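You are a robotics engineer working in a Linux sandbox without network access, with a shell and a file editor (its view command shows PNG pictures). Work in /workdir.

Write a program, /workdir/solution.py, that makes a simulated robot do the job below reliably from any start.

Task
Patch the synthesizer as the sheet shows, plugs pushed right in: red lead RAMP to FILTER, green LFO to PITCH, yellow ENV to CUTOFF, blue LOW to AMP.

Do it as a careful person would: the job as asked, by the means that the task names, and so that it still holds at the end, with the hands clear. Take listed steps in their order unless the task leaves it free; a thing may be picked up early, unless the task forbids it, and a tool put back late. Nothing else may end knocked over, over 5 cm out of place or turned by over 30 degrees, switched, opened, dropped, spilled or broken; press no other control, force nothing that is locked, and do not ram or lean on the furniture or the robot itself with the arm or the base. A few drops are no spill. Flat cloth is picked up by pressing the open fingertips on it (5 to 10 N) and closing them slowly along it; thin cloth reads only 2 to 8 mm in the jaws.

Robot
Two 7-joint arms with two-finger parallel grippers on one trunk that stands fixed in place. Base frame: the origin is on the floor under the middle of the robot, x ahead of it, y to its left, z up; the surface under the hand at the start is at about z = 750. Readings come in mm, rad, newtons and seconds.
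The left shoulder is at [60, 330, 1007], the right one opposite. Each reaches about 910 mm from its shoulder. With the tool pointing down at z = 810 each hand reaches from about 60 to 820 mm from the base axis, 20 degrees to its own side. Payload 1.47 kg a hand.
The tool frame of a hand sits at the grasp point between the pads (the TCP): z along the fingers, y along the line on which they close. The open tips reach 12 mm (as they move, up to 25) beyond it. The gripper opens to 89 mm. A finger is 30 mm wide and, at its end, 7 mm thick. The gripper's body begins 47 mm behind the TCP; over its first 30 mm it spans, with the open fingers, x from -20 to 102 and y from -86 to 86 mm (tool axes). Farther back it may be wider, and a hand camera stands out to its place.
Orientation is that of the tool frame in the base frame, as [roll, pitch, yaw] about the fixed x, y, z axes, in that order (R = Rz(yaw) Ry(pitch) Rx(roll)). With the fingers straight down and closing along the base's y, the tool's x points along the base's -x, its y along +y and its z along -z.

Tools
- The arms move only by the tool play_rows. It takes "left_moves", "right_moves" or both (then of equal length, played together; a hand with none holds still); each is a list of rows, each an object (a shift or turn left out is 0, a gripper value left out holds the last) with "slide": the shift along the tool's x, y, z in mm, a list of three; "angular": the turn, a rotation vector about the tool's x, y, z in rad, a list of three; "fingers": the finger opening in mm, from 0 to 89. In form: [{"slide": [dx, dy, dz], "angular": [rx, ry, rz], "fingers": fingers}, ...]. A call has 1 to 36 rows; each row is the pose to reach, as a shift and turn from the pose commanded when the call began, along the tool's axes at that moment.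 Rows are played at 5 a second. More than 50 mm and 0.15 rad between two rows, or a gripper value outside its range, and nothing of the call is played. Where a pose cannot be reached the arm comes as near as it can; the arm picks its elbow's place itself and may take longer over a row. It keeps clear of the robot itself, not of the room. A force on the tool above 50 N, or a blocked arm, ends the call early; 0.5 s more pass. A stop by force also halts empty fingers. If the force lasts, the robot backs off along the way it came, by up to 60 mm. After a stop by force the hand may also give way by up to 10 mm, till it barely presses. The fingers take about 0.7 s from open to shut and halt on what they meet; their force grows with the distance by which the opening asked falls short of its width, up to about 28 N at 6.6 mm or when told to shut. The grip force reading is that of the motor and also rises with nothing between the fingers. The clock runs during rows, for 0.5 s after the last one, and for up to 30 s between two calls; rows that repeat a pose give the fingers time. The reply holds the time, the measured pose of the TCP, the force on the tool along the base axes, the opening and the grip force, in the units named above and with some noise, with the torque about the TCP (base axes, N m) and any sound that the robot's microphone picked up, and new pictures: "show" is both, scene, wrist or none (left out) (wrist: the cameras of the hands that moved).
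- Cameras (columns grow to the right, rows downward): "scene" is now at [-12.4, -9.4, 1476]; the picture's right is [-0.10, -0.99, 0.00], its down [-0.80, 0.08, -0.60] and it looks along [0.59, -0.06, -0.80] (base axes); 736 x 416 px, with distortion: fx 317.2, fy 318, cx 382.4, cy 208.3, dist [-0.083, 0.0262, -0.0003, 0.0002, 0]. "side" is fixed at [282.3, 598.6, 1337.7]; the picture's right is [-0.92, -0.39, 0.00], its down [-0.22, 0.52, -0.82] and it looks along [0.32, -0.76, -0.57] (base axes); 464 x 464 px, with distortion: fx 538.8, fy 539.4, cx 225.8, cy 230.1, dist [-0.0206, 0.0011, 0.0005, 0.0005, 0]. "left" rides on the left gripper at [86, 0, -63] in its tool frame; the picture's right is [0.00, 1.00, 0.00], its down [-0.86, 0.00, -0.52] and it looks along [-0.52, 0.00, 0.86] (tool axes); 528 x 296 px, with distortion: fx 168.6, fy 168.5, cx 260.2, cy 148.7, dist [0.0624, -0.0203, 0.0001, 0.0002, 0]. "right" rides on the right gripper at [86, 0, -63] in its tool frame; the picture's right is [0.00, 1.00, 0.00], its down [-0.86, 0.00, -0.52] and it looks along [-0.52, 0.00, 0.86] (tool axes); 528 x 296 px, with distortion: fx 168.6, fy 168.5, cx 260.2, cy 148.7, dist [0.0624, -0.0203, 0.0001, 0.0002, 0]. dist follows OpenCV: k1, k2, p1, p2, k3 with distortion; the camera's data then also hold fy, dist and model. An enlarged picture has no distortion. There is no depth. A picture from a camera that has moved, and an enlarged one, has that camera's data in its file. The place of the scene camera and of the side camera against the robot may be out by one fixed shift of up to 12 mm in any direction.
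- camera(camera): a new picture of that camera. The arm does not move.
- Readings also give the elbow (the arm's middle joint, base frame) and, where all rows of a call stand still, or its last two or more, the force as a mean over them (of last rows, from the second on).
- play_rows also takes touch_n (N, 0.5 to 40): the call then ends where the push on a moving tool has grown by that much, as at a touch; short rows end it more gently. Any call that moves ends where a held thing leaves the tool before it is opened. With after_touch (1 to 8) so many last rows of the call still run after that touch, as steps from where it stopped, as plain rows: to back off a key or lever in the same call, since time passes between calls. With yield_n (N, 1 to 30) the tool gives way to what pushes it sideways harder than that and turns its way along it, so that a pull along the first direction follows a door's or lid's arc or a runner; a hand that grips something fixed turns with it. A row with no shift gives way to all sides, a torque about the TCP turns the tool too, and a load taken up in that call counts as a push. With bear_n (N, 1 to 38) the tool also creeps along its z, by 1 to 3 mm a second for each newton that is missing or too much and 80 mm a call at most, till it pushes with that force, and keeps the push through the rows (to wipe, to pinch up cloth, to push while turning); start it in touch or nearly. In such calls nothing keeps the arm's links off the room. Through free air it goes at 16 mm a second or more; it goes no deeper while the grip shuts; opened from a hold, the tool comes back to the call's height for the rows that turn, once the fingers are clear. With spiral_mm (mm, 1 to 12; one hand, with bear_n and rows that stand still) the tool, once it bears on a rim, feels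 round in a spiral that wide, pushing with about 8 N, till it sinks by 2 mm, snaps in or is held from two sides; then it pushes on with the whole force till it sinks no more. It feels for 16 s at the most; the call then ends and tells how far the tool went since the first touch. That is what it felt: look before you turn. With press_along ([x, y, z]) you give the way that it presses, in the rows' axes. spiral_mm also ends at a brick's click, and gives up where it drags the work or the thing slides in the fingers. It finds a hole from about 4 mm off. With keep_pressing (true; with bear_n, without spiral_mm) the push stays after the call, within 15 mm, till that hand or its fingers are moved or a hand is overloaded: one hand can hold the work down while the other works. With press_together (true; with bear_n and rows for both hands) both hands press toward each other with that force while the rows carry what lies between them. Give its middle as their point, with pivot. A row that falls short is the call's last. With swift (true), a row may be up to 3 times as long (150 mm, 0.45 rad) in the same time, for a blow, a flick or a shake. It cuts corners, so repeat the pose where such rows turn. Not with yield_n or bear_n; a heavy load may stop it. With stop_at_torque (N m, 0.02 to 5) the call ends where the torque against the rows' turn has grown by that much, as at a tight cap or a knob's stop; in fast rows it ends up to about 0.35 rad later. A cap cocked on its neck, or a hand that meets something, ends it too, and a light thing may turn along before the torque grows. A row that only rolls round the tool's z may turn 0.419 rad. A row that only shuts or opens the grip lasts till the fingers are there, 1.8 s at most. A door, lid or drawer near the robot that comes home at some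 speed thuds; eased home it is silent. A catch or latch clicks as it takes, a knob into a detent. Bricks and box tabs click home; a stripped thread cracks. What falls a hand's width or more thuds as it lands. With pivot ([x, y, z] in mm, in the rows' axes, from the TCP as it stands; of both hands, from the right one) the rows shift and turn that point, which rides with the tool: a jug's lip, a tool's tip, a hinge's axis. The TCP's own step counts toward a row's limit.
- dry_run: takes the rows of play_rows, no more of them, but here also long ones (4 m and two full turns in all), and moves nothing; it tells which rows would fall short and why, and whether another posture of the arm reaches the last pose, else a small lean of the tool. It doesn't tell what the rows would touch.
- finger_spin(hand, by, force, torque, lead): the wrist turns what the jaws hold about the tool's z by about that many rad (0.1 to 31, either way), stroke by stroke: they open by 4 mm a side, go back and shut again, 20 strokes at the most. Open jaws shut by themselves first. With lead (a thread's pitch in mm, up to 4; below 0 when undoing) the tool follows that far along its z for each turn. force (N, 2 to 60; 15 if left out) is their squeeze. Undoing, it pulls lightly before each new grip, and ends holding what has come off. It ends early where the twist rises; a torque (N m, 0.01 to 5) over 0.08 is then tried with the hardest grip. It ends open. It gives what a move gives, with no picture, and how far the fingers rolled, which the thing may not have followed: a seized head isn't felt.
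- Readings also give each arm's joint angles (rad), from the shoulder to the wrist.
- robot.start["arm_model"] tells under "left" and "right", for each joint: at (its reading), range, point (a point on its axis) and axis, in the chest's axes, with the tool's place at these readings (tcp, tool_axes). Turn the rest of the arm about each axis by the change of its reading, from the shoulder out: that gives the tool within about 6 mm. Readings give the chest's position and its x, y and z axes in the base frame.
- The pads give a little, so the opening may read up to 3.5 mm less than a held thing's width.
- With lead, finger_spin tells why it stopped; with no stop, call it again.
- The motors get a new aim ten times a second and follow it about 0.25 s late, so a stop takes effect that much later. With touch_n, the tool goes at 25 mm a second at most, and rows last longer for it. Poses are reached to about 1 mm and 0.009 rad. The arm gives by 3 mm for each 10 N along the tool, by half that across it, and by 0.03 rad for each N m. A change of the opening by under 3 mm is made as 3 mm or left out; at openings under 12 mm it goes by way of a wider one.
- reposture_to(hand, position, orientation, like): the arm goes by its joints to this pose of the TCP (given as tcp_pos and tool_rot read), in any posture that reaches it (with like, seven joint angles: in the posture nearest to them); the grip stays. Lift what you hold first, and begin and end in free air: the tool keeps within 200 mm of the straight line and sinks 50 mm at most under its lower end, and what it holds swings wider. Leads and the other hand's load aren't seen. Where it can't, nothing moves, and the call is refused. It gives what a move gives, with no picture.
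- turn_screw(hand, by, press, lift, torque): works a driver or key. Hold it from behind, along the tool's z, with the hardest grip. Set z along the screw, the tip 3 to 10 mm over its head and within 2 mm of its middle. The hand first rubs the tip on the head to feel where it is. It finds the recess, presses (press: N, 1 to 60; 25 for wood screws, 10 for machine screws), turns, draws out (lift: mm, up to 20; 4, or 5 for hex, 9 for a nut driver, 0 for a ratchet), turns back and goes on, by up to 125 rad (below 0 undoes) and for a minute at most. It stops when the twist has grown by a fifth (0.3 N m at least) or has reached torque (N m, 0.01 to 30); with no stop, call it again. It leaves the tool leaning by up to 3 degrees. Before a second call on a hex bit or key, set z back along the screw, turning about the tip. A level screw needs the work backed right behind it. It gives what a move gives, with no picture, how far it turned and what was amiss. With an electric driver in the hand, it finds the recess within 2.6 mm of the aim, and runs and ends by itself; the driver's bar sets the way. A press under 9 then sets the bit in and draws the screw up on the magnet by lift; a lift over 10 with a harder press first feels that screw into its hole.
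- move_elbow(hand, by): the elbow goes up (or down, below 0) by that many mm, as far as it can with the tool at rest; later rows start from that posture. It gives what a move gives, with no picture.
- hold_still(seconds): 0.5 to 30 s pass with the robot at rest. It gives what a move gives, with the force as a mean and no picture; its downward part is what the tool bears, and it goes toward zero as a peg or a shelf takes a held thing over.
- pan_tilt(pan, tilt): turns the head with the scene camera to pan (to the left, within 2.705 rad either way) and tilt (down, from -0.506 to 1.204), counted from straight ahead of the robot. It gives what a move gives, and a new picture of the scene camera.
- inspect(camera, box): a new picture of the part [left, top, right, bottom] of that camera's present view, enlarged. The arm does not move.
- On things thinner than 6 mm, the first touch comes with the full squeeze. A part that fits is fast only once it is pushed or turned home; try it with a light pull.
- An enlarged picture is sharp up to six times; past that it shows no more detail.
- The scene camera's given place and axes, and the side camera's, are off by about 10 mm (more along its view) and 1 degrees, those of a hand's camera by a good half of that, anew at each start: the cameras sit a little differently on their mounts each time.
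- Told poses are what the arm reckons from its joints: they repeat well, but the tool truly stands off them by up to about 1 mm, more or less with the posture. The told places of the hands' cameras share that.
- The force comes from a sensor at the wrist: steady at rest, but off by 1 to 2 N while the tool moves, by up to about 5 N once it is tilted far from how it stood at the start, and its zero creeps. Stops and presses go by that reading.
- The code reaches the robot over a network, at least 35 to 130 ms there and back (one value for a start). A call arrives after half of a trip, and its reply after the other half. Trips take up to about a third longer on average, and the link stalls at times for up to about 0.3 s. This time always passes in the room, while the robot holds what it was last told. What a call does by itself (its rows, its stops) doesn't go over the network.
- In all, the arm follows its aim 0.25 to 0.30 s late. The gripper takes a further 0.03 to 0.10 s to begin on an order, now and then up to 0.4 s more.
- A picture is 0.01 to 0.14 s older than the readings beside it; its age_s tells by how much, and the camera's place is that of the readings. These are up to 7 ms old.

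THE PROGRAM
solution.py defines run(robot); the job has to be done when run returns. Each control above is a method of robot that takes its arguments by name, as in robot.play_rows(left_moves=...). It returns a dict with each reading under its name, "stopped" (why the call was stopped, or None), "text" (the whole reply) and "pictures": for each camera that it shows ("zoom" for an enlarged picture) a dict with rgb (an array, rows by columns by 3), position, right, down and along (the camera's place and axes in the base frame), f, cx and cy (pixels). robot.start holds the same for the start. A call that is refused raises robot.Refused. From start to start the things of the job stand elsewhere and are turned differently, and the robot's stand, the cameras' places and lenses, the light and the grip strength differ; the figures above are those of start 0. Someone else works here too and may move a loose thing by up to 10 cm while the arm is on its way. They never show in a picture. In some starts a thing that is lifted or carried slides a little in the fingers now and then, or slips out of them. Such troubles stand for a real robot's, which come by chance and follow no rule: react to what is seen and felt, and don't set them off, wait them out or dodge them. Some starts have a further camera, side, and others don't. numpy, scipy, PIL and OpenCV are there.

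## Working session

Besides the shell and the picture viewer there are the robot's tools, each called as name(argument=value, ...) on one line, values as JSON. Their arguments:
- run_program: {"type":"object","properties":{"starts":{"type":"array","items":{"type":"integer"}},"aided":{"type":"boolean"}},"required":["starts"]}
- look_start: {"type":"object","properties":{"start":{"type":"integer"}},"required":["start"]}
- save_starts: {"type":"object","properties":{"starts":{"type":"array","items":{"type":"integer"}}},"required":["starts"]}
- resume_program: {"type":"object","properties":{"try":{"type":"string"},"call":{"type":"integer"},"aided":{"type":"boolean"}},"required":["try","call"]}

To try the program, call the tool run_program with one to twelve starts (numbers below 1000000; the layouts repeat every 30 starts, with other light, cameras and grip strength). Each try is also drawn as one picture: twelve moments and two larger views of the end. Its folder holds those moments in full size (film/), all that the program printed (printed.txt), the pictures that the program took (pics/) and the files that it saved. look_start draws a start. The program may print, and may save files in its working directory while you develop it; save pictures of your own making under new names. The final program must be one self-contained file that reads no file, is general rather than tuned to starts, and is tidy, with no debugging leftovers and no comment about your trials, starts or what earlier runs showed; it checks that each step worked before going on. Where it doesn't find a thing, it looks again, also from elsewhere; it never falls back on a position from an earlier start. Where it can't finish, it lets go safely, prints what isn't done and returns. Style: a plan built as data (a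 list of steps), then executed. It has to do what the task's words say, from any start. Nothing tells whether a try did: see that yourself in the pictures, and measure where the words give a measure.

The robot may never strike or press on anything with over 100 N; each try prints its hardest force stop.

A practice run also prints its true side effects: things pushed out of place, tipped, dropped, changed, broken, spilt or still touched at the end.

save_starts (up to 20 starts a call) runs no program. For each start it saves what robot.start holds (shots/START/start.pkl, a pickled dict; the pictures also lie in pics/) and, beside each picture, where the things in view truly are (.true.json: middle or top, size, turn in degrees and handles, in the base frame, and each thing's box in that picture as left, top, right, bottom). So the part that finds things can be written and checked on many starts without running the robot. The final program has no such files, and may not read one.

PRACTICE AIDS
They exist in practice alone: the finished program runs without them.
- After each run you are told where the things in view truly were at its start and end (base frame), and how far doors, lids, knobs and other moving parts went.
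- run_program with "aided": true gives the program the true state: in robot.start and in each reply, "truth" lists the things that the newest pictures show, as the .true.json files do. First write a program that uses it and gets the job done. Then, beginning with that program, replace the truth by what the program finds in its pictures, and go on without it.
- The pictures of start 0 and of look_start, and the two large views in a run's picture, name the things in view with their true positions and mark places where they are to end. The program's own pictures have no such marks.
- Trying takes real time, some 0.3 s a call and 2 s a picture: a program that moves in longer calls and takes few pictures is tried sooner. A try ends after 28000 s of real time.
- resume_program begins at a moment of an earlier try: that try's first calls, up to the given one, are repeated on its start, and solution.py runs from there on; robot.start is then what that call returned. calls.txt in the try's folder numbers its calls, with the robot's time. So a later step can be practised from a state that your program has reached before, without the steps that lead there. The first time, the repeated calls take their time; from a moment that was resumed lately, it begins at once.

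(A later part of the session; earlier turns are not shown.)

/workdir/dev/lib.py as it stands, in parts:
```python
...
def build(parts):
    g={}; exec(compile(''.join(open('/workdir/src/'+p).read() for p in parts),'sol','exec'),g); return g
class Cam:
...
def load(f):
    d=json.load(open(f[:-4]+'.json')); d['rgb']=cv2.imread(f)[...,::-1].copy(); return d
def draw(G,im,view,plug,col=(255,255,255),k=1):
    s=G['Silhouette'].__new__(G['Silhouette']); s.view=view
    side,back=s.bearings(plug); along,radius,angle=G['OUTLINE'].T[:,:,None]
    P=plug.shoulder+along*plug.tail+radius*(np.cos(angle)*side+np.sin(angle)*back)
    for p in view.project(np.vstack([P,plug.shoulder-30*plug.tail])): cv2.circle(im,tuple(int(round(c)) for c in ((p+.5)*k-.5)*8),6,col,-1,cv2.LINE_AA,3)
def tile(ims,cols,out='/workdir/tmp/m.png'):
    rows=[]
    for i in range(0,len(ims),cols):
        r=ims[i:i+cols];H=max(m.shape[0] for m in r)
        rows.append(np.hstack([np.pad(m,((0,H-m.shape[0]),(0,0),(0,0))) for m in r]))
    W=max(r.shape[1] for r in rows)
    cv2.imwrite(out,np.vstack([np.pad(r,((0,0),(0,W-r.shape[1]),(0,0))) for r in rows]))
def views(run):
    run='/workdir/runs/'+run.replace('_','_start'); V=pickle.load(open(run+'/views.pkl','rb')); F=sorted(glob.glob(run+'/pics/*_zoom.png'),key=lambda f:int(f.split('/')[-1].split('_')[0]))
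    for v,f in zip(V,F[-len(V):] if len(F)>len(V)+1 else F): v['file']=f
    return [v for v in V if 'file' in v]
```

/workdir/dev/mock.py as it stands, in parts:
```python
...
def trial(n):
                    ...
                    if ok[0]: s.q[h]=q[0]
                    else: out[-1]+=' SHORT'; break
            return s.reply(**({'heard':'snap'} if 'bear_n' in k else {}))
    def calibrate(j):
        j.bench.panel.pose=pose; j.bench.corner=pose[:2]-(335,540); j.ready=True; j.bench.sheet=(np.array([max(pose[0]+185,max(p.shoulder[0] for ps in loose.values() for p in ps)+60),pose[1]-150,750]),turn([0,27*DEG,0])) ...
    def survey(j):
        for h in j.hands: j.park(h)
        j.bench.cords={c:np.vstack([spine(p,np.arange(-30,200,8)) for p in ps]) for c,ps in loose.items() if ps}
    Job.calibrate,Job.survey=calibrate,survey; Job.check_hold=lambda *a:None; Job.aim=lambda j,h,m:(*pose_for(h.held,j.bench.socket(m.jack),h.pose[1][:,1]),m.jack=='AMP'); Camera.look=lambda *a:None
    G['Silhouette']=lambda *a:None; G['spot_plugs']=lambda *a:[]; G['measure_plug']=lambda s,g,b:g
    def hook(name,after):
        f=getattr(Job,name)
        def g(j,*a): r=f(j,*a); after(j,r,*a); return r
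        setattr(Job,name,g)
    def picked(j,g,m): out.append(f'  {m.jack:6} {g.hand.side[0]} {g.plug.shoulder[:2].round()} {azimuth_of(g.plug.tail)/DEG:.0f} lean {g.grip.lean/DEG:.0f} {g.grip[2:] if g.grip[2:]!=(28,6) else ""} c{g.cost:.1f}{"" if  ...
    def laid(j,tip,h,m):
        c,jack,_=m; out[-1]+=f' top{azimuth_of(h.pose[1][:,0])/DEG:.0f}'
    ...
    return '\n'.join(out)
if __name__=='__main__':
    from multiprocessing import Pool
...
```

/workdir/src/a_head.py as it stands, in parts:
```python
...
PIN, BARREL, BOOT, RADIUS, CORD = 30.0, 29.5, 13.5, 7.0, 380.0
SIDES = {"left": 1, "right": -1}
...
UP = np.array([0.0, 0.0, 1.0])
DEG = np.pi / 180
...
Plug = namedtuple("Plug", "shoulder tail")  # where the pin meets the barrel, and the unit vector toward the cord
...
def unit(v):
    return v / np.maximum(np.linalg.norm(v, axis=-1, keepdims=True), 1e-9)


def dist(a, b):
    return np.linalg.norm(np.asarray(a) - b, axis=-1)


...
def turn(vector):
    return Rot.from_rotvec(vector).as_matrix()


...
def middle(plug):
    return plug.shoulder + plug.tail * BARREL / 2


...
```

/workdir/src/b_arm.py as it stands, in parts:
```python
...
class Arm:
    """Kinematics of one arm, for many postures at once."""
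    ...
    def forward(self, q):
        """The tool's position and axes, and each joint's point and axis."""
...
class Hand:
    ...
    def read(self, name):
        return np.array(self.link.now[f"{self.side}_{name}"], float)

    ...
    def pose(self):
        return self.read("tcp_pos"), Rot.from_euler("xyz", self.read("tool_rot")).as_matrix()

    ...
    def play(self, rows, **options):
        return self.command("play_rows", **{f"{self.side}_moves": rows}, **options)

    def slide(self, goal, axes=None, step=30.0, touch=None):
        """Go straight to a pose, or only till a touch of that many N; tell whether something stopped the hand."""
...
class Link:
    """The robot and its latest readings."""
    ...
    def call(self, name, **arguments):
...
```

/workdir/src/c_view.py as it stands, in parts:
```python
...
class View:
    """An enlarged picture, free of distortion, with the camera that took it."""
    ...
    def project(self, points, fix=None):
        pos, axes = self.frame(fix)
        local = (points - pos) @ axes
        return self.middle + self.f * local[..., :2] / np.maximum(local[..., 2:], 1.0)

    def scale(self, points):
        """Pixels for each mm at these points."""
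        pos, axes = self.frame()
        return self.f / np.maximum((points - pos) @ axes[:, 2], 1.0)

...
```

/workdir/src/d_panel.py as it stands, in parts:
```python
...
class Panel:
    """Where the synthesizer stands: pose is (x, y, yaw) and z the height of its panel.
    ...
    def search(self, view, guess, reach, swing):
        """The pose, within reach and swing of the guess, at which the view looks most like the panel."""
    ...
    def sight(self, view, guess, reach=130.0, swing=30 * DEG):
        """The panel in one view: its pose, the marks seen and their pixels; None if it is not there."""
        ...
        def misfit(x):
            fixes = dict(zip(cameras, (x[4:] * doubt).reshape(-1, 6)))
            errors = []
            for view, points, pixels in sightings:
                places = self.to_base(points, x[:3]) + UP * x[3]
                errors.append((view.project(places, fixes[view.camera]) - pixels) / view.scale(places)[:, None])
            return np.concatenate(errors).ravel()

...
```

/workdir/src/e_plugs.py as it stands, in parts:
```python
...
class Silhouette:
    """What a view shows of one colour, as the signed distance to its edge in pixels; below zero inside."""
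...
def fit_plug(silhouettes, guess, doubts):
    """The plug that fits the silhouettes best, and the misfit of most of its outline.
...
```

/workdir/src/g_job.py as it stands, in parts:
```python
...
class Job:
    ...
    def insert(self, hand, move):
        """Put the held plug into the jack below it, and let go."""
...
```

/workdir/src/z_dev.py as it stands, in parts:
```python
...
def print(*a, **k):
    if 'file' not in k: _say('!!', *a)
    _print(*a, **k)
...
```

View /workdir/tmp/m.png

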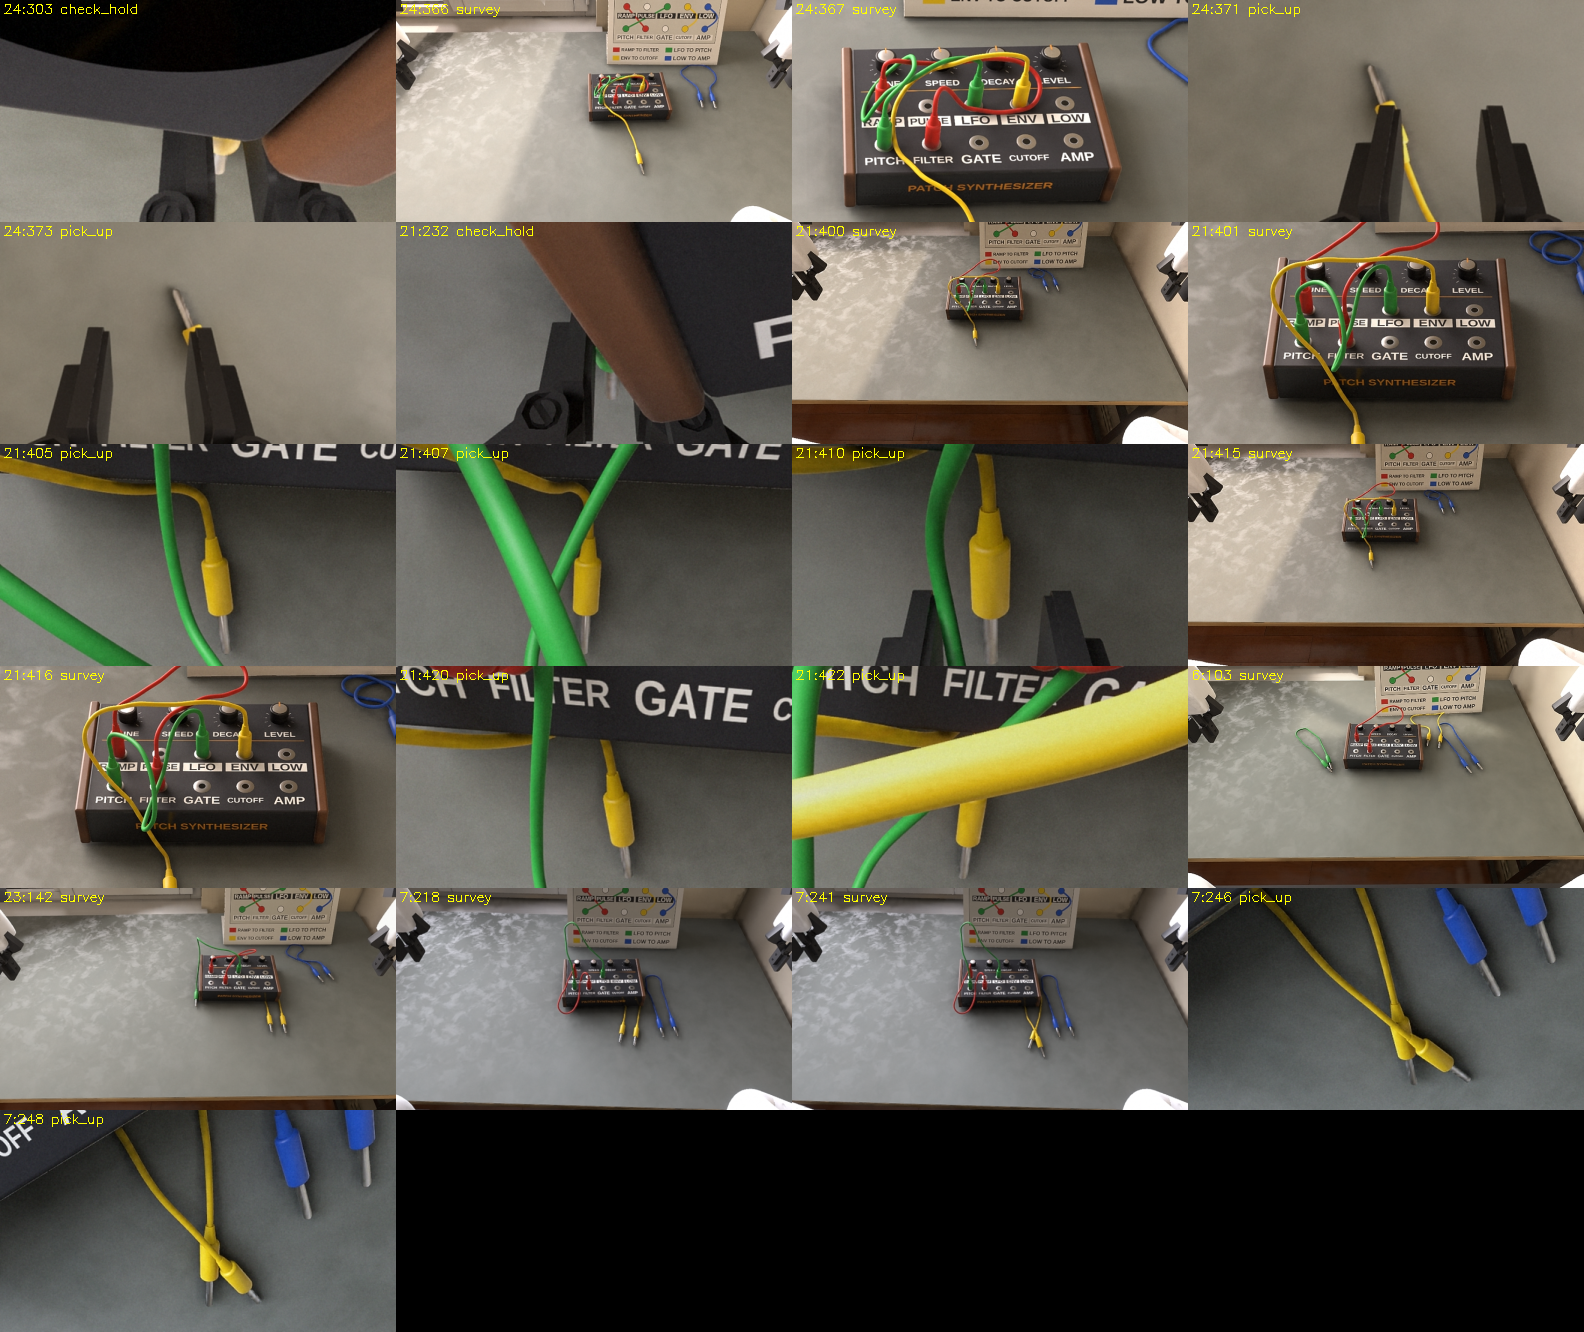

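```bash
cd /workdir && head -5 runs/014_start9/calls.log | cut -c1-330; grep -n "grasp" runs/014_start24/out.txt | tail -4 | cut -c1-200; sed -n 1,4p runs/014_start9/calls.txt | cut -c1-300; cat > tmp/c.py <<'E'
import sys,re; sys.path.insert(0,'/workdir/dev')
from lib import *
G=build(['a_head.py','b_arm.py','c_view.py','d_panel.py','e_plugs.py','f_bench.py']); globals().update(G)
for run in sys.argv[1:]:
    V=[v for v in views(run) if v['tag']=='calibrate'][1:8]; cams={n:Cam(n) for n in ('scene','left','right')}
    p=Panel(); p.pose=V[1]['panel'][0]; print(run,p.pose)
    for v in V:
        view=View(cams[v['cam']],load(v['file'])); sc,ps=p.search(view,p.pose,90,10*DEG); s=p.sight(view,p.pose,90,10*DEG); print(v['n'],v['cam'],round(sc,2),ps,s and (s[0],len(s[1])))
E
python3 tmp/c.py 014_3 014_18
```

```text
1 3.4 let_go reposture_to l [340.2, 345.1, 1130.1] F[0.3, 0.1, 0.0] op 88.8 0.0 q[ 0.3 -0.7 -0.2  2.1 -0.1  1.7  0.1]    
2 4.2 let_go play_rows l [340.3, 345.1, 1130.1] F[0.4, 0.1, -0.2] op 88.8 0.1 q[ 0.3 -0.7 -0.2  2.1 -0.1  1.7  0.1]    
3 5.9 let_go reposture_to r [430.2, -198.2, 1061.3] F[0.1, 0.2, 0.5] op 88.8 0.1 q[ 1.2 -0.4 -0.7  2.1 -0.2  1.4 -2. ]   stopped (right hand): the arm was blocked; the commanded pose is now the measured one 
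4 7.9 let_go reposture_to r [427.8, -202.5, 1062.9] F[-0.1, 0.3, 0.4] op 88.8 0.0 q[ 1.1 -0.4 -0.6  2.1 -0.2  1.4 -2. ]   stopped (right hand): the arm was blocked (forearm on something outside); the commanded pose is now the measur 
5 11.0 let_go reposture_to r [339.8, -344.8, 1129.8] F[-0.2, 0.1, 0.3] op 88.8 0.1 q[ 0.1 -0.6 -0.1  2.1 -0.1  1.6  0. ]    
105:[367 784]   grasp left lean 195 (0.0, 28, 6.0) cost 8.5 RELOC [ 344.8 -134.3  780.1] [ 6.  -1.4 -7.9] err along/across/z [-6.7  4.8 16.9] yaw -21 slope 8/-52
109:[378 798]   grasp left lean 195 (0.0, 28, 6.0) cost 8.7 RELOC [ 344.9 -134.3  780.2] [ 5.9 -1.4 -8. ] err along/across/z [-6.7  4.8 17. ] yaw -21 slope 8/-53
113:[389 813]   grasp left lean 195 (0.0, 28, 6.0) cost 8.6 RELOC [ 345.  -134.3  780. ] [ 5.9 -1.3 -7.9] err along/across/z [-6.6  4.8 16.8] yaw -21 slope 8/-52
117:[400 827]   grasp left lean 195 (0.0, 28, 6.0) cost 8.5 RELOC [ 345.  -134.4  779.3] [ 6.3 -1.3 -7.7] err along/across/z [-6.3  4.7 16.3] yaw -20 slope 8/-50
1 3.4 s reposture_to
2 4.2 s play_rows
3 5.9 s reposture_to
4 7.9 s reposture_to
014_3 [604.29 -26.54  -0.09]
9 scene 0.69 [605.49 -26.78  -0.09   1.07] (array([604.29, -26.54,  -0.09]), 10)
12 left 0.68 [610.57 -38.56  -0.09   1.  ] (array([611.15, -37.47,  -0.08]), 8)
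15 left 0.73 [607.96 -33.87  -0.09   1.  ] (array([606.85, -34.13,  -0.09]), 9)
18 left 0.7 [616.73 -19.05  -0.09   1.  ] (array([617.45, -18.95,  -0.09]), 9)
24 right 0.56 [609.04  26.49  -0.05   1.  ] (array([608.36,  24.72,  -0.07]), 7)
27 right 0.75 [603.3  -20.54  -0.09   0.93] (array([603.01, -20.08,  -0.07]), 10)
30 right 0.67 [610.29 -26.84  -0.05   0.93] (array([610.73, -26.84,  -0.07]), 9)
014_18 [652.41  26.18  -0.04]
9 scene 0.75 [653.31  26.1   -0.04   1.07] (array([652.41,  26.18,  -0.04]), 10)
12 left 0.77 [608.62  10.35  -0.04   1.07] (array([608.49,  10.45,  -0.03]), 9)
15 left 0.62 [607.31  10.44  -0.04   1.07] (array([608.07,  11.65,  -0.03]), 8)
18 left 0.61 [606.57  66.28  -0.04   1.07] (array([607.38,  66.66,  -0.03]), 6)
24 right 0.71 [610.68  11.45   0.01   1.  ] (array([610.26,  11.22,  -0.01]), 9)
27 right 0.73 [609.7   10.61  -0.04   1.  ] (array([610.21,  11.19,  -0.01]), 9)
30 right 0.73 [606.02  10.27  -0.04   1.  ] (array([605.54,  11.01,  -0.01]), 8)
```

```bash
cd /workdir && cat > tmp/t.py <<'E'
import sys,re; sys.path.insert(0,'/workdir/dev')
from lib import *
G=build(['a_head.py','b_arm.py','c_view.py','d_panel.py','e_plugs.py','f_bench.py']); globals().update(G)
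for v in views('014_9'):
    if v['n'] in (322,340): print(v['n'],[t for t in v['truth'] if t['name']=='blue plug'],v['pose'],v['held'],v['fix'])
S=pickle.load(open('shots/9/start.pkl','rb')); a=Arm(S,'right')
for q in (S['right_joint angles'],[1.1,-.4,-.6,2.1,-.2,1.4,-2.]): print(q,a.forward(q)[2][0,[1,3,4,6]].round())
print(S['right_elbow'])
for n in range(30):
    S=pickle.load(open(f'shots/{n}/start.pkl','rb'))
    T=[t for f in glob.glob(f'/workdir/shots/{n}/pics/*.true.json') for t in json.load(open(f))['things'] if t['name']=='patch synthesizer']
    print(n,T[0]['centre'][:2] if T else None,np.round(S['right_elbow']),end='; ')
E
python3 tmp/t.py; ls runs | tr '\n' ' ' | sed 's/_start/_/g'
```

```text
322 [{'name': 'blue plug', 'centre': [591.0, -16.0, 921.0], 'size': [14.0, 14.0, 73.0], 'yaw': -177.0, 'tilt': 6, 'foot_top_z': [884.0, 958.0]}, {'name': 'blue plug', 'centre': [473.0, -34.0, 758.0], 'size': [14.0, 14.0, 73.0], 'yaw': -35.0, 'tilt': 82, 'foot_top_z': [743.0, 773.0]}] (array([592.2, -33.7, 940.6]), array([[-0.02,  1.  , -0.08],
       [ 0.16,  0.08,  0.98],
       [ 0.99,  0.  , -0.16]])) (array([-20.8 ,   0.  ,  23.22]), array([ 0.99,  0.  , -0.16])) [ 0.93  0.73  2.03 -0.01  0.    0.  ]
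340 [{'name': 'blue plug', 'centre': [593.0, -23.0, 923.0], 'size': [14.0, 14.0, 73.0], 'yaw': 176.0, 'tilt': 24, 'foot_top_z': [886.0, 960.0]}, {'name': 'blue plug', 'centre': [472.0, -34.0, 758.0], 'size': [14.0, 14.0, 73.0], 'yaw': -34.0, 'tilt': 82, 'foot_top_z': [743.0, 772.0]}] (array([593.2, -34.3, 941. ]), array([[-0.01,  1.  , -0.08],
       [ 0.16,  0.08,  0.98],
       [ 0.99, -0.  , -0.16]])) (array([-20.8 ,   0.  ,  23.22]), array([ 0.99,  0.  , -0.16])) [ 0.93  0.73  2.03 -0.01  0.    0.  ]
[1.45, -0.37, -0.866, 2.046, -0.286, 1.351, -2.459] [[  60. -330. 1007.]
 [  91. -408. 1293.]
 [ 376. -204. 1290.]
 [ 435. -156. 1193.]]
[1.1, -0.4, -0.6, 2.1, -0.2, 1.4, -2.0] [[  60. -330. 1007.]
 [  53. -409. 1294.]
 [ 355. -232. 1304.]
 [ 416. -189. 1205.]]
[91.0, -409.1, 1292.3]
0 [525.0, -92.0] [  52. -438. 1284.]; 1 [539.0, -139.0] [  61. -487. 1260.]; 2 None [  86. -442. 1281.]; 3 [608.0, -25.0] [  88. -438. 1283.]; 4 [549.0, 20.0] [  76. -343. 1304.]; 5 [672.0, 19.0] [  46. -372. 1301.]; 6 [608.0, 10.0] [  91. -406. 1293.]; 7 [570.0, -23.0] [  68. -473. 1268.]; 8 [531.0, -76.0] [  80. -449. 1279.]; 9 [597.0, 75.0] [  91. -409. 1292.]; 10 [575.0, -25.0] [  73. -463. 1273.]; 11 [626.0, -35.0] [  74. -466. 1272.]; 12 [554.0, -72.0] [  43. -508. 1245.]; 13 [503.0, -82.0] [  88. -530. 1226.]; 14 [613.0, 28.0] [  75. -335. 1304.]; 15 None [  37. -431. 1286.]; 16 [632.0, -28.0] [ 187. -485. 1227.]; 17 [684.0, -76.0] [  69. -480. 1264.]; 18 [608.0, 13.0] [  48. -377. 1301.]; 19 [538.0, -81.0] [ 173. -478. 1239.]; 20 [532.0, -41.0] [  79. -455. 1276.]; 21 [652.0, 20.0] [  85. -445. 1280.]; 22 [542.0, -25.0] [  86. -435. 1284.]; 23 [618.0, -135.0] [  99. -533. 1221.]; 24 None [  26. -168. 1254.]; 25 [634.0, 64.0] [  81. -318. 1304.]; 26 None [ 113. -508. 1240.]; 27 [561.0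, -78.0] [  80. -460. 1274.]; 28 [628.0, -37.0] [  39. -411. 1293.]; 29 [687.0, -37.0] [  88. -436. 1284.]; 003_0 004_0 005_0 006_17 006_24 006_7 006_9 007_3 007_9 008_28 008_3 008_39 008_47 008_67 008_69 008_9 009_11 009_14 009_16 009_17 009_18 009_20 009_21 009_27 009_3 009_6 010_18 011_18 012_0 012_11 012_20 013_0 013_11 013_20 014_18 014_21 014_23 014_24 014_29 014_3 014_5 014_6 014_7 014_9 
```

```bash
cd /workdir && cat > tmp/h.py <<'E'
import sys,re; sys.path.insert(0,'/workdir/dev')
from lib import *
G=build(['a_head.py','b_arm.py','c_view.py','d_panel.py','e_plugs.py','f_bench.py']); globals().update(G)
def mk(v):
    c=Cam(v['cam']); c.fix=v['fix']; return View(c,load(v['file']))
def data(runs):
    for run in runs:
        log=open('/workdir/runs/'+run.replace('_','_start')+'/out.txt').read()
        steps=[(int(a),b) for a,b in re.findall(r'\[(\d+) \d+\] ==  (\w+)',log)]
        for v in views(run):
            if v['tag']!='check_hold' or v['held'] is None: continue
            colour=[b for a,b in steps if a<v['n']][-1]; pos,rot=v['pose']; held=Plug(*v['held'])
            plug=Plug(pos+rot@held.shoulder,rot@held.tail)
            ts=[t for t in v['truth'] if t['name']==colour+' plug']
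            if not ts: continue
            t=min(ts,key=lambda t:dist(t['centre'],plug.shoulder))
            yield run,v,colour,plug,t
RUNS=['012_0','012_11','012_20','013_0','013_11','013_20']+['014_%d'%n for n in (5,6,7,9,18,21,23,24,29)]
if __name__=='__main__':
    ims=[]
    for run,v,colour,plug,t in data(RUNS):
        if f"{run[4:]}:{v['n']}" in sys.argv[1:]:
            view=mk(v); s=Silhouette(view,colour,plug.shoulder); k=2
            im=cv2.resize(view.rgb[...,::-1],None,fx=k,fy=k,interpolation=cv2.INTER_CUBIC); im=(255*(im/255.)**.7).astype(np.uint8)
            e=cv2.resize(s.edge,None,fx=k,fy=k); im[np.abs(e)<.25]=(255,255,0)
            draw(G,im,view,plug,k=k); c=int(view.project(middle(plug))[0]*k); ims.append(im[:,c-130:c+130].copy()); print(view.f,view.scale(plug.shoulder),t['tilt'])
    tile(ims,6)
E
python3 tmp/h.py 9:322 9:340 5:62 5:145 5:249 24:176 21:62 21:389 18:106 18:136 29:242 7:203
```

```text
462.5 3.2568962788532123 8
396.6 2.8267604903562082 0
497.0 3.6616621007541266 9
497.0 4.042098296698259 0
460.2 3.612483322912242 6
460.2 3.602228888493257 24
467.0 4.164731363124072 2
397.9 3.566643699421376 0
467.0 3.5150239806712147 5
428.7 3.201455903560529 4
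418.1 3.0190499463688214 71
422.2 3.2164815417065875 1
```

View /workdir/tmp/m.png

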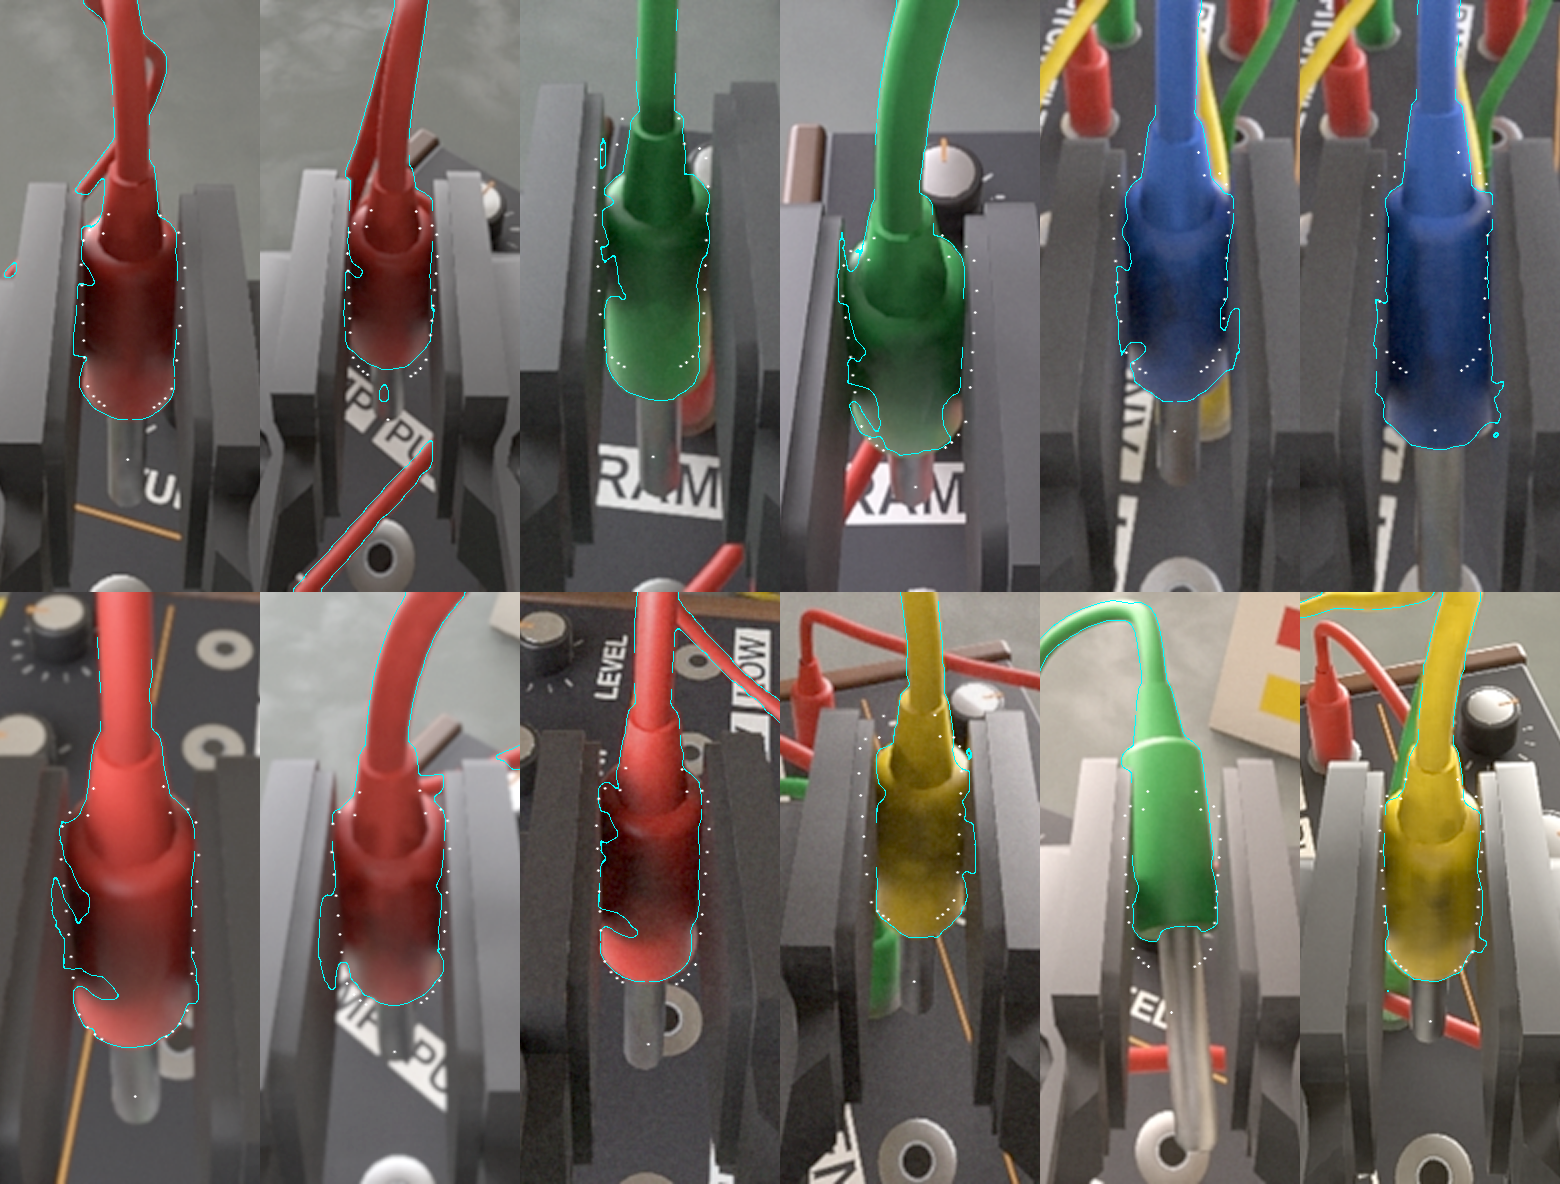

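```bash
cd /workdir && cat > tmp/h2.py <<'E'
import sys; sys.path.insert(0,'/workdir/tmp')
from h import *
import os
if os.path.exists('/workdir/tmp/h2.pkl'): D=pickle.load(open('/workdir/tmp/h2.pkl','rb'))
else:
    D=[]
    for run,v,colour,plug,t in data(RUNS):
        s=Silhouette(mk(v),colour,plug.shoulder); D.append((run,v,colour,tuple(plug),t,s.edge))
    pickle.dump(D,open('/workdir/tmp/h2.pkl','wb'))
def outline(ch=0.,ct=0.):
    fl=[(a,RADIUS-.3,0) for a in (6,14,22)]
    boot=[(BARREL+7,3.7,0),(BARREL+11,3.1,0)]
    rims=[(ch,RADIUS,-a*DEG) for a in (35,50,65,78,88)]+[(BARREL-ct,RADIUS,a*DEG) for a in (12,24,36,46)]
    half=np.array(fl+boot+rims); return np.vstack([half,half*[1,1,-1]+[0,0,np.pi]])
def fit_held(s,plug,rot,sx=2.,sz=1.):
    c=middle(plug)+4*plug.tail
    def doubts(p):
        d=(middle(p)+4*p.tail-c)@rot
        return [d[0]/sx,d[1]/1.0,d[2]/sz,p.tail@rot[:,1]/.02]
    gs=[Plug(c-(BARREL/2+4)*t,t) for t in (turn(rot[:,1]*a*DEG)@plug.tail for a in range(-80,81,5))]
    g=min(gs,key=lambda p:np.minimum(np.abs(s.misfit(p)),2.5).mean())
    return fit_plug([s],g,doubts)
def go(show,**k):
    R=[]
    for run,v,colour,plug,t,edge in D:
        plug=Plug(*plug); s=Silhouette.__new__(Silhouette); s.view=mk(v); s.edge=edge; rot=v['pose'][1]
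        p,mis=fit_held(s,plug,rot,**k); ang=np.arctan2(np.cross(plug.tail,p.tail)@rot[:,1],plug.tail@p.tail)/DEG
        up=plug.tail[2]>.8
        e0=(plug.shoulder+6.5*plug.tail-t['centre'])@rot; e1=(p.shoulder+6.5*p.tail-t['centre'])@rot
        tilt=np.arccos(p.tail[2])/DEG
        R.append((up,ang,tilt,t['tilt'],mis,*e0,*e1))
        if show and up and (show>1 or t['tilt']>3 or abs(ang)>4 or mis>1): print(run[4:],v['n'],colour[0],f"ang {ang:.1f} tilt {tilt:.1f}/{t['tilt']} mis {mis:.2f}",e0.round(1),e1.round(1))
    R=np.array(R); U=R[(R[:,0]==1)&(R[:,3]<12)]; L=R[(R[:,0]==0)&(R[:,4]<2)]
    print('upright',len(U),'rms tilt err',np.std(U[:,2]-U[:,3]).round(2),np.mean(U[:,2]-U[:,3]).round(2),'e0',U[:,5:8].mean(0),U[:,5:8].std(0),'e1',U[:,8:].mean(0),U[:,8:].std(0))
    print('lying',len(L),'ang',np.percentile(L[:,1],(2,16,50,84,98)),'e1',L[:,8:].mean(0),L[:,8:].std(0))
if __name__=='__main__':
    go(0); G['OUTLINE']=outline(); go(1)
E
python3 tmp/h2.py
```

```text
upright 87 rms tilt err 32.17 35.25 e0 [ 0.29  0.03 -0.24] [1.43 0.42 0.85] e1 [5.44 0.14 5.18] [4.44 0.72 4.84]
lying 98 ang [-19.44  -1.02   1.    64.15  72.99] e1 [ 2.53 -0.04  1.79] [3.72 0.75 4.07]
0 146 g ang -1.7 tilt 1.7/6 mis 0.51 [-2.1  0.5  0.2] [0.8 0.4 0.8]
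0 288 g ang 6.0 tilt 5.8/2 mis 0.37 [-0.6 -0.4  0.1] [ 0.3 -0.4  1.7]
0 400 b ang 16.5 tilt 16.4/1 mis 0.43 [-0.6 -0.4 -0.3] [0.2 0.8 2.9]
0 431 b ang 15.4 tilt 15.4/1 mis 0.53 [0.6 0.2 0.1] [1.9 0.5 3.1]
11 132 g ang -1.8 tilt 1.9/4 mis 0.35 [-0.7  0.   0.4] [0.  0.1 0.2]
11 211 y ang 0.1 tilt 0.2/4 mis 0.27 [-1.1 -0.2 -0.1] [ 1.5 -0.4  0.5]
11 248 y ang -2.8 tilt 3.1/5 mis 0.44 [-0.9  1.   2. ] [-0.4  1.1  1.6]
20 93 r ang -0.1 tilt 0.2/5 mis 0.32 [-0.8  0.4 -1.5] [ 0.8  1.2 -1.1]
20 274 b ang 67.7 tilt 67.7/1 mis 0.80 [ 1.4  0.5 -0.6] [11.5  1.1  8.2]
5 62 r ang -4.2 tilt 4.3/8 mis 0.18 [2.4 0.3 0.4] [ 2.2 -0.  -0.4]
5 73 r ang 73.1 tilt 69.7/91 mis 0.70 [-8.3  0.2  4.5] [ 4.  -0.2 15.6]
5 203 g ang -1.2 tilt 1.2/4 mis 0.19 [ 1.4 -0.6 -0.4] [ 1.9 -0.8 -0.5]
5 249 g ang -4.1 tilt 11.4/9 mis 0.81 [ 4.4  0.6 -1.1] [ 1.6  0.7 -2.6]
9 252 y ang 73.1 tilt 72.9/3 mis 0.73 [ 2.  -0.6  0.8] [12.7 -0.  10.6]
9 322 b ang -3.3 tilt 3.4/6 mis 0.25 [ 2.1 -0.2  1.5] [-0.3  0.3  0.3]
9 329 b ang -14.9 tilt 14.6/15 mis 0.22 [ 0.9 -0.6  4. ] [-1.2 -0.2  0.4]
9 340 b ang 48.7 tilt 48.8/24 mis 1.43 [ 1.6 -0.7  8.2] [ 7.9  0.  16.7]
9 379 b ang -7.0 tilt 7.3/9 mis 0.35 [2.5 0.  2.2] [-0.8  0.7  0.1]
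9 386 b ang -29.6 tilt 29.6/25 mis 0.36 [ 1.5 -0.3  8.2] [-1.1  0.2  1.3]
9 425 b ang -3.1 tilt 3.2/5 mis 0.22 [-1.1 -0.1 -0.6] [ 1.  -0.6 -0.7]
9 456 b ang 35.1 tilt 35.4/31 mis 0.99 [-5.   0.1 -9.6] [ 3.1  1.  -2.4]
18 166 r ang -5.4 tilt 5.6/5 mis 0.44 [1.5 0.3 1.4] [1.6 0.6 0.2]
21 62 r ang 1.1 tilt 1.1/5 mis 0.30 [ 1.5 -0.3 -0.3] [ 2.3 -0.6  0.3]
21 138 r ang 4.1 tilt 3.9/0 mis 0.17 [ 3.7 -0.  -0.7] [ 2.  -0.5 -0.2]
21 258 g ang 4.2 tilt 4.4/0 mis 0.26 [ 1.7  0.2 -0.8] [ 3.3 -0.6  0.7]
21 352 y ang 4.1 tilt 4.4/1 mis 0.30 [ 1.8 -0.3  0.6] [ 2.7 -1.2  1.8]
21 389 y ang -0.2 tilt 0.8/4 mis 0.39 [ 4.1  0.4 -2.2] [ 2.   1.8 -2.6]
23 62 r ang 17.7 tilt 17.8/1 mis 0.57 [-0.4  0.   0.7] [-0.3 -1.   3.7]
24 176 g ang 20.7 tilt 20.6/71 mis 1.26 [-1.  -0.1 -1.1] [ 1.5 -0.1  3.4]
24 187 g ang 31.3 tilt 31.1/87 mis 1.25 [-4.2  0.2 -4. ] [-1.4  0.6  2. ]
24 202 g ang 30.3 tilt 30.2/82 mis 1.76 [-8.9 -0.5 -5.1] [-6.2 -0.5  0.9]
upright 87 rms tilt err 10.7 2.18 e0 [ 0.29  0.03 -0.24] [1.43 0.42 0.85] e1 [1.4  0.08 0.55] [1.95 0.64 1.78]
lying 97 ang [-7.71  0.87  2.44  4.73 27.7 ] e1 [ 0.5  -0.11  0.11] [1.94 0.7  1.37]
```

```bash
cd /workdir && cat > tmp/x_peck.py <<'E'

def run(robot):
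    link=Link(robot)
    side=[s for s in SIDES if robot.start[s+'_opening']<20][0]
    class H(Hand):
        def __init__(s): s.link,s.side,s.held=link,side,None
    h=H(); pos,rot=h.pose; seat=pos-110*UP; f=unit(rot[:,2]*[1,1,0]); g=np.cross(UP,f)
    def tilt():
        r=link.call('camera',camera=side); ts=[t for t in r['truth'] if 'plug' in t['name']]; t=min(ts,key=lambda t:dist(t['centre'],h.pose[0])); return t['tilt'],((t['centre']-h.pose[0])@rot).round(1)
    print('start',tilt())
    out=''
    for a,b in [(a,0) for a in (0,-2,2,-4,4,-6,6,-8,8,-11,11,-14,14)]+[(-4,2),(-4,-2),(-4,3.5),(-4,-3.5)]:
        top=seat+36*UP+a*f+b*g
        h.slide(top,rot); st=h.slide(top-16*UP,rot,step=0.6,touch=3.0); p=h.pose[0]-seat
        out+=f'({a},{b}) {p[2]:.1f}{"" if st else " free"}; '
        h.slide(top,rot,step=6.)
    print(out); print('end',tilt())
E
cat src/a_head.py src/b_arm.py tmp/x_peck.py > solution.py; grep -n "^32[0-3] " runs/014_start9/calls.txt
```

```text
320:320 633.5 s play_rows
321:321 633.5 s inspect
322:322 633.6 s inspect
323:323 633.7 s inspect
```

resume_program(try="014_start5", call=63, aided=true)

```text
start 5: the program ran to its end; ended at 219 s after 53 calls; force stops 0; side effects: red patch b is still touched; picture: runs/015_start5/film.png
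truly, at the start (base frame, mm): red patch lead middle [623.0, 289.0, 753.0]; red plug middle [494.0, 317.0, 757.0], turned 87.0 degrees; red plug middle [492.0, 275.0, 757.0], turned 87.0 degrees; green patch lead middle [610.0, 141.0, 753.0]; green plug middle [481.0, 117.0, 757.0], turned 110.0 degrees; green plug middle [495.0, 78.0, 757.0], turned 110.0 degrees; yellow patch lead middle [631.0, -130.0, 753.0]; yellow plug middle [502.0, -97.0, 757.0], turned 94.0 degrees; yellow plug middle [504.0, -139.0, 757.0], turned 94.0 degrees; blue patch lead middle [736.0, -340.0, 753.0]; blue plug middle [627.0, -267.0, 757.0], turned 66.0 degrees; blue plug middle [610.0, -305.0, 757.0], turned 66.0 degrees; synthesizer level knob middle [716.0, -71.0, 814.0], turned to 135.0 degrees (shut 0.0, open 270.0); patch synthesizer middle [672.0, 19.0, 779.0], turned -97.0 degrees; synthesizer tune knob middle [738.0, 95.0, 814.0], turned to 135.0 degrees (shut 0.0, open 270.0); synthesizer decay knob middle [724.0, -16.0, 814.0], turned to 135.0 degrees (shut 0.0, open 270.0)
truly, at the end (base frame, mm): red patch lead middle [755.0, 144.0, 815.0]; red plug middle [648.0, 250.0, 757.0], turned 59.0 degrees; red plug middle [679.0, 104.0, 847.0], turned 106.0 degrees; green patch lead middle [610.0, 141.0, 753.0]; green plug middle [481.0, 117.0, 757.0], turned 110.0 degrees; green plug middle [495.0, 78.0, 757.0], turned 110.0 degrees; yellow patch lead middle [631.0, -130.0, 753.0]; yellow plug middle [502.0, -97.0, 757.0], turned 94.0 degrees; yellow plug middle [504.0, -139.0, 757.0], turned 94.0 degrees; blue patch lead middle [736.0, -340.0, 753.0]; blue plug middle [627.0, -267.0, 757.0], turned 66.0 degrees; blue plug middle [610.0, -305.0, 757.0], turned 66.0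 degrees; synthesizer tune knob middle [738.0, 95.0, 814.0], turned to 135.0 degrees (shut 0.0, open 270.0); synthesizer speed knob middle [731.0, 40.0, 814.0], turned to 135.0 degrees (shut 0.0, open 270.0); patch synthesizer middle [672.0, 19.0, 779.0], turned -97.0 degrees; synthesizer decay knob middle [724.0, -16.0, 814.0], turned to 135.0 degrees (shut 0.0, open 270.0)
truly, parts that move: synthesizer level knob turns from 0 (shut) to 270 (open) degrees: 135 at the start, 135 to 135 on the way, 135 at the end; synthesizer tune knob turns from 0 (shut) to 270 (open) degrees: 135 at the start, 135 to 135 on the way, 135 at the end; synthesizer decay knob turns from 0 (shut) to 270 (open) degrees: 135 at the start, 135 to 135 on the way, 135 at the end; synthesizer speed knob turns from 0 (shut) to 270 (open) degrees: 135 at the start, 135 to 135 on the way, 135 at the end
start (8, array([-17.9,  -0.3,  23. ]))
(0,0) 30.5; (-2,0) 30.6; (2,0) 30.3; (-4,0) 30.5; (4,0) 26.8; (-6,0) 30.3; (6,0) 28.9; (-8,0) 30.3; (8,0) 30.3; (-11,0) 30.3; (11,0) 30.5; (-14,0) 30.5; (14,0) 30.3; (-4,2) 30.4; (-4,-2) 30.6; (-4,3.5) 30.3; (-4,-3.5) 30.4; 
end (11, array([-18.5,  -0.3,  22.7]))
```

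```bash
cd /workdir && cat > tmp/h3.py <<'E'
import sys; sys.path.insert(0,'/workdir/tmp')
from h2 import *
G['OUTLINE']=outline(); ims=[]; prev=None; E=[]
for run,v,colour,plug,t,edge in D:
    plug=Plug(*plug); s=Silhouette.__new__(Silhouette); s.view=view=mk(v); s.edge=edge; rot=v['pose'][1]
    p,mis=fit_held(s,plug,rot); ang=np.arctan2(np.cross(plug.tail,p.tail)@rot[:,1],plug.tail@p.tail)/DEG
    up=plug.tail[2]>.8
    if not up: prev=ang
    else: E.append((ang-prev,t['tilt']))
    if (up and t['tilt']<12 and abs(abs(ang)-t['tilt'])>8) or (not up and abs(ang-2)>7):
        k=1.6; im=cv2.resize(view.rgb[...,::-1],None,fx=k,fy=k,interpolation=cv2.INTER_CUBIC); im=(255*(im/255.)**.7).astype(np.uint8)
        e=cv2.resize(s.edge,None,fx=k,fy=k); im[np.abs(e)<.3]=(255,255,0)
        draw(G,im,view,p,k=k); c=int(view.project(middle(plug))[0]*k); im=im[40:400,c-95:c+95].copy(); cv2.putText(im,f"{run[2:]}:{v['n']} {ang:.0f}",(3,13),0,.45,(0,255,255)); ims.append(im)
tile(ims[:16],8); print(' '.join(f'{a:.0f}/{b}' for a,b in E))
E
python3 tmp/h3.py
```

```text
-2/1 -2/0 -20/1 -21/3 -24/6 -3/1 -5/3 -4/2 -2/1 -4/3 -4/3 6/2 -68/1 -4/1 13/1 16/1 -0/2 1/1 -4/4 1/2 -2/1 -5/4 -1/1 -6/5 -2/0 -2/1 -2/5 -4/1 1/0 -4/1 0/1 64/1 -1/1 -5/8 72/91 -3/1 -4/0 -2/4 -4/2 -10/9 -1/1 0/2 2/1 1/1 -3/1 -5/1 0/0 1/1 0/1 -2/3 -3/2 -1/1 66/3 -1/0 -7/6 -18/15 45/24 -11/9 -33/25 -5/5 33/31 1/2 -1/0 -6/5 -0/1 -1/1 -6/5 -3/0 -1/0 -1/2 -4/1 -26/0 -5/2 -4/1 -0/4 15/1 -0/0 -5/1 0/1 -2/1 16/71 26/87 25/82 -3/1 -2/1 -1/2 0/2 -1/2 -4/2 -2/2 -2/1 -26/1 -1/2 -3/2 -2/0
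```

View /workdir/tmp/m.png

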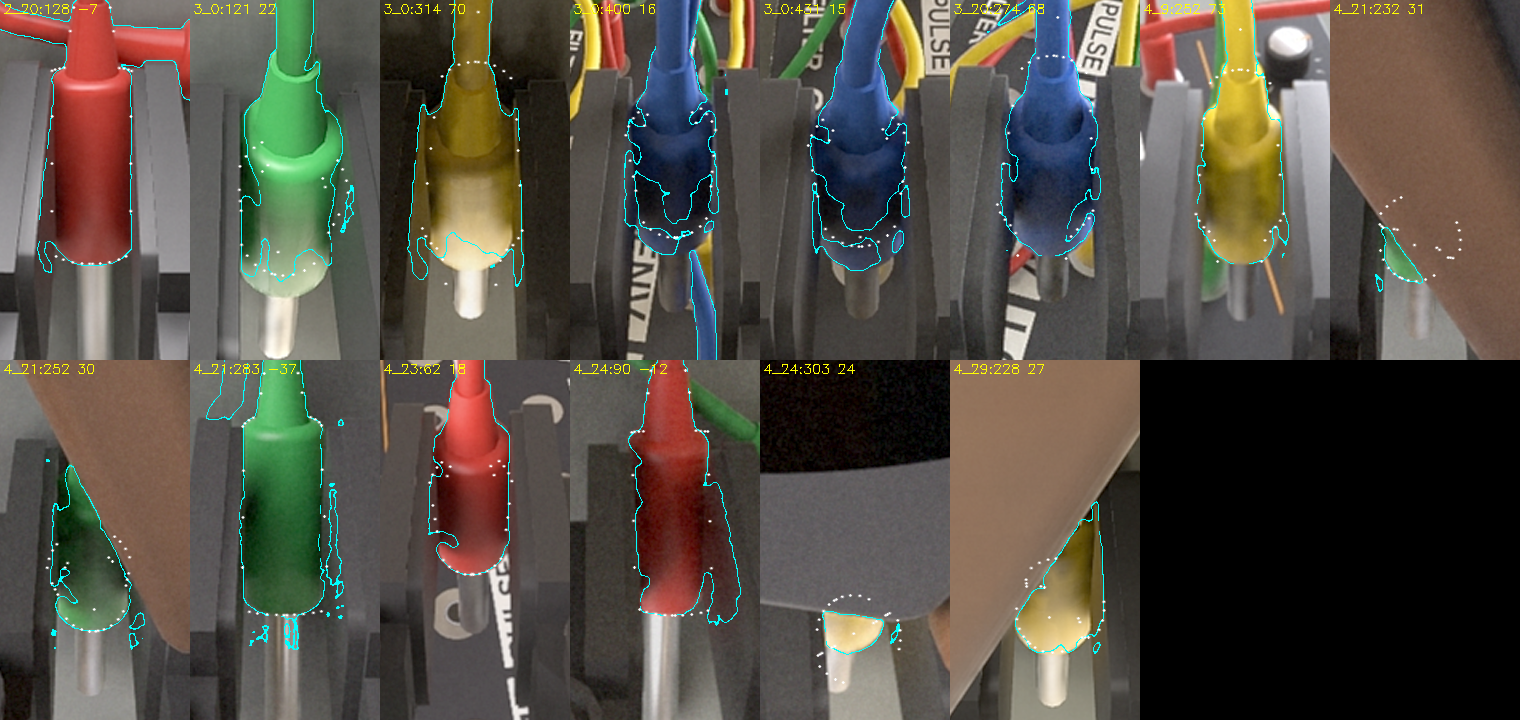

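```bash
cd /workdir && cat > tmp/x_peck.py <<'E'

def run(robot):
    link=Link(robot)
    side=[s for s in SIDES if robot.start[s+'_opening']<20][0]
    class H(Hand):
        def __init__(s): s.link,s.side,s.held=link,side,None
    h=H(); pos,rot=h.pose; seat=pos-110*UP; f=unit(rot[:,2]*[1,1,0]); g=np.cross(UP,f); B=np.array([f,g,UP])
    def tilt():
        r=link.call('camera',camera=side); ts=[t for t in r['truth'] if 'plug' in t['name']]; t=min(ts,key=lambda t:dist(t['centre'],h.pose[0])); return t['tilt'],((t['centre']-h.pose[0])@rot).round(1)
    print('start',tilt())
    for a,b,n,mm in [(0,0,3,8),(0,0,2,8),(8,2,3,8),(0,-3,4,12),(12,0,3,12)]:
        top=seat+34*UP+a*f+b*g
        h.slide(top,rot); st=h.slide(top-14*UP,rot,step=0.6,touch=2.0); t0=link.now['time']
        h.play([{}]*3,bear_n=n,spiral_mm=mm,press_along=(-UP@rot).tolist())
        print((a,b,n,mm),(B@(h.pose[0]-seat)).round(1),round(link.now['time']-t0,1),(link.last['stopped'] or '')[30:70],h.read('wrist_force'),tilt())
        h.slide(h.pose[0]*[1,1,0]+UP*top[2],rot,step=4.)
    print('end',tilt())
E
cat src/a_head.py src/b_arm.py tmp/x_peck.py > solution.py
```

```text
(no output)
```

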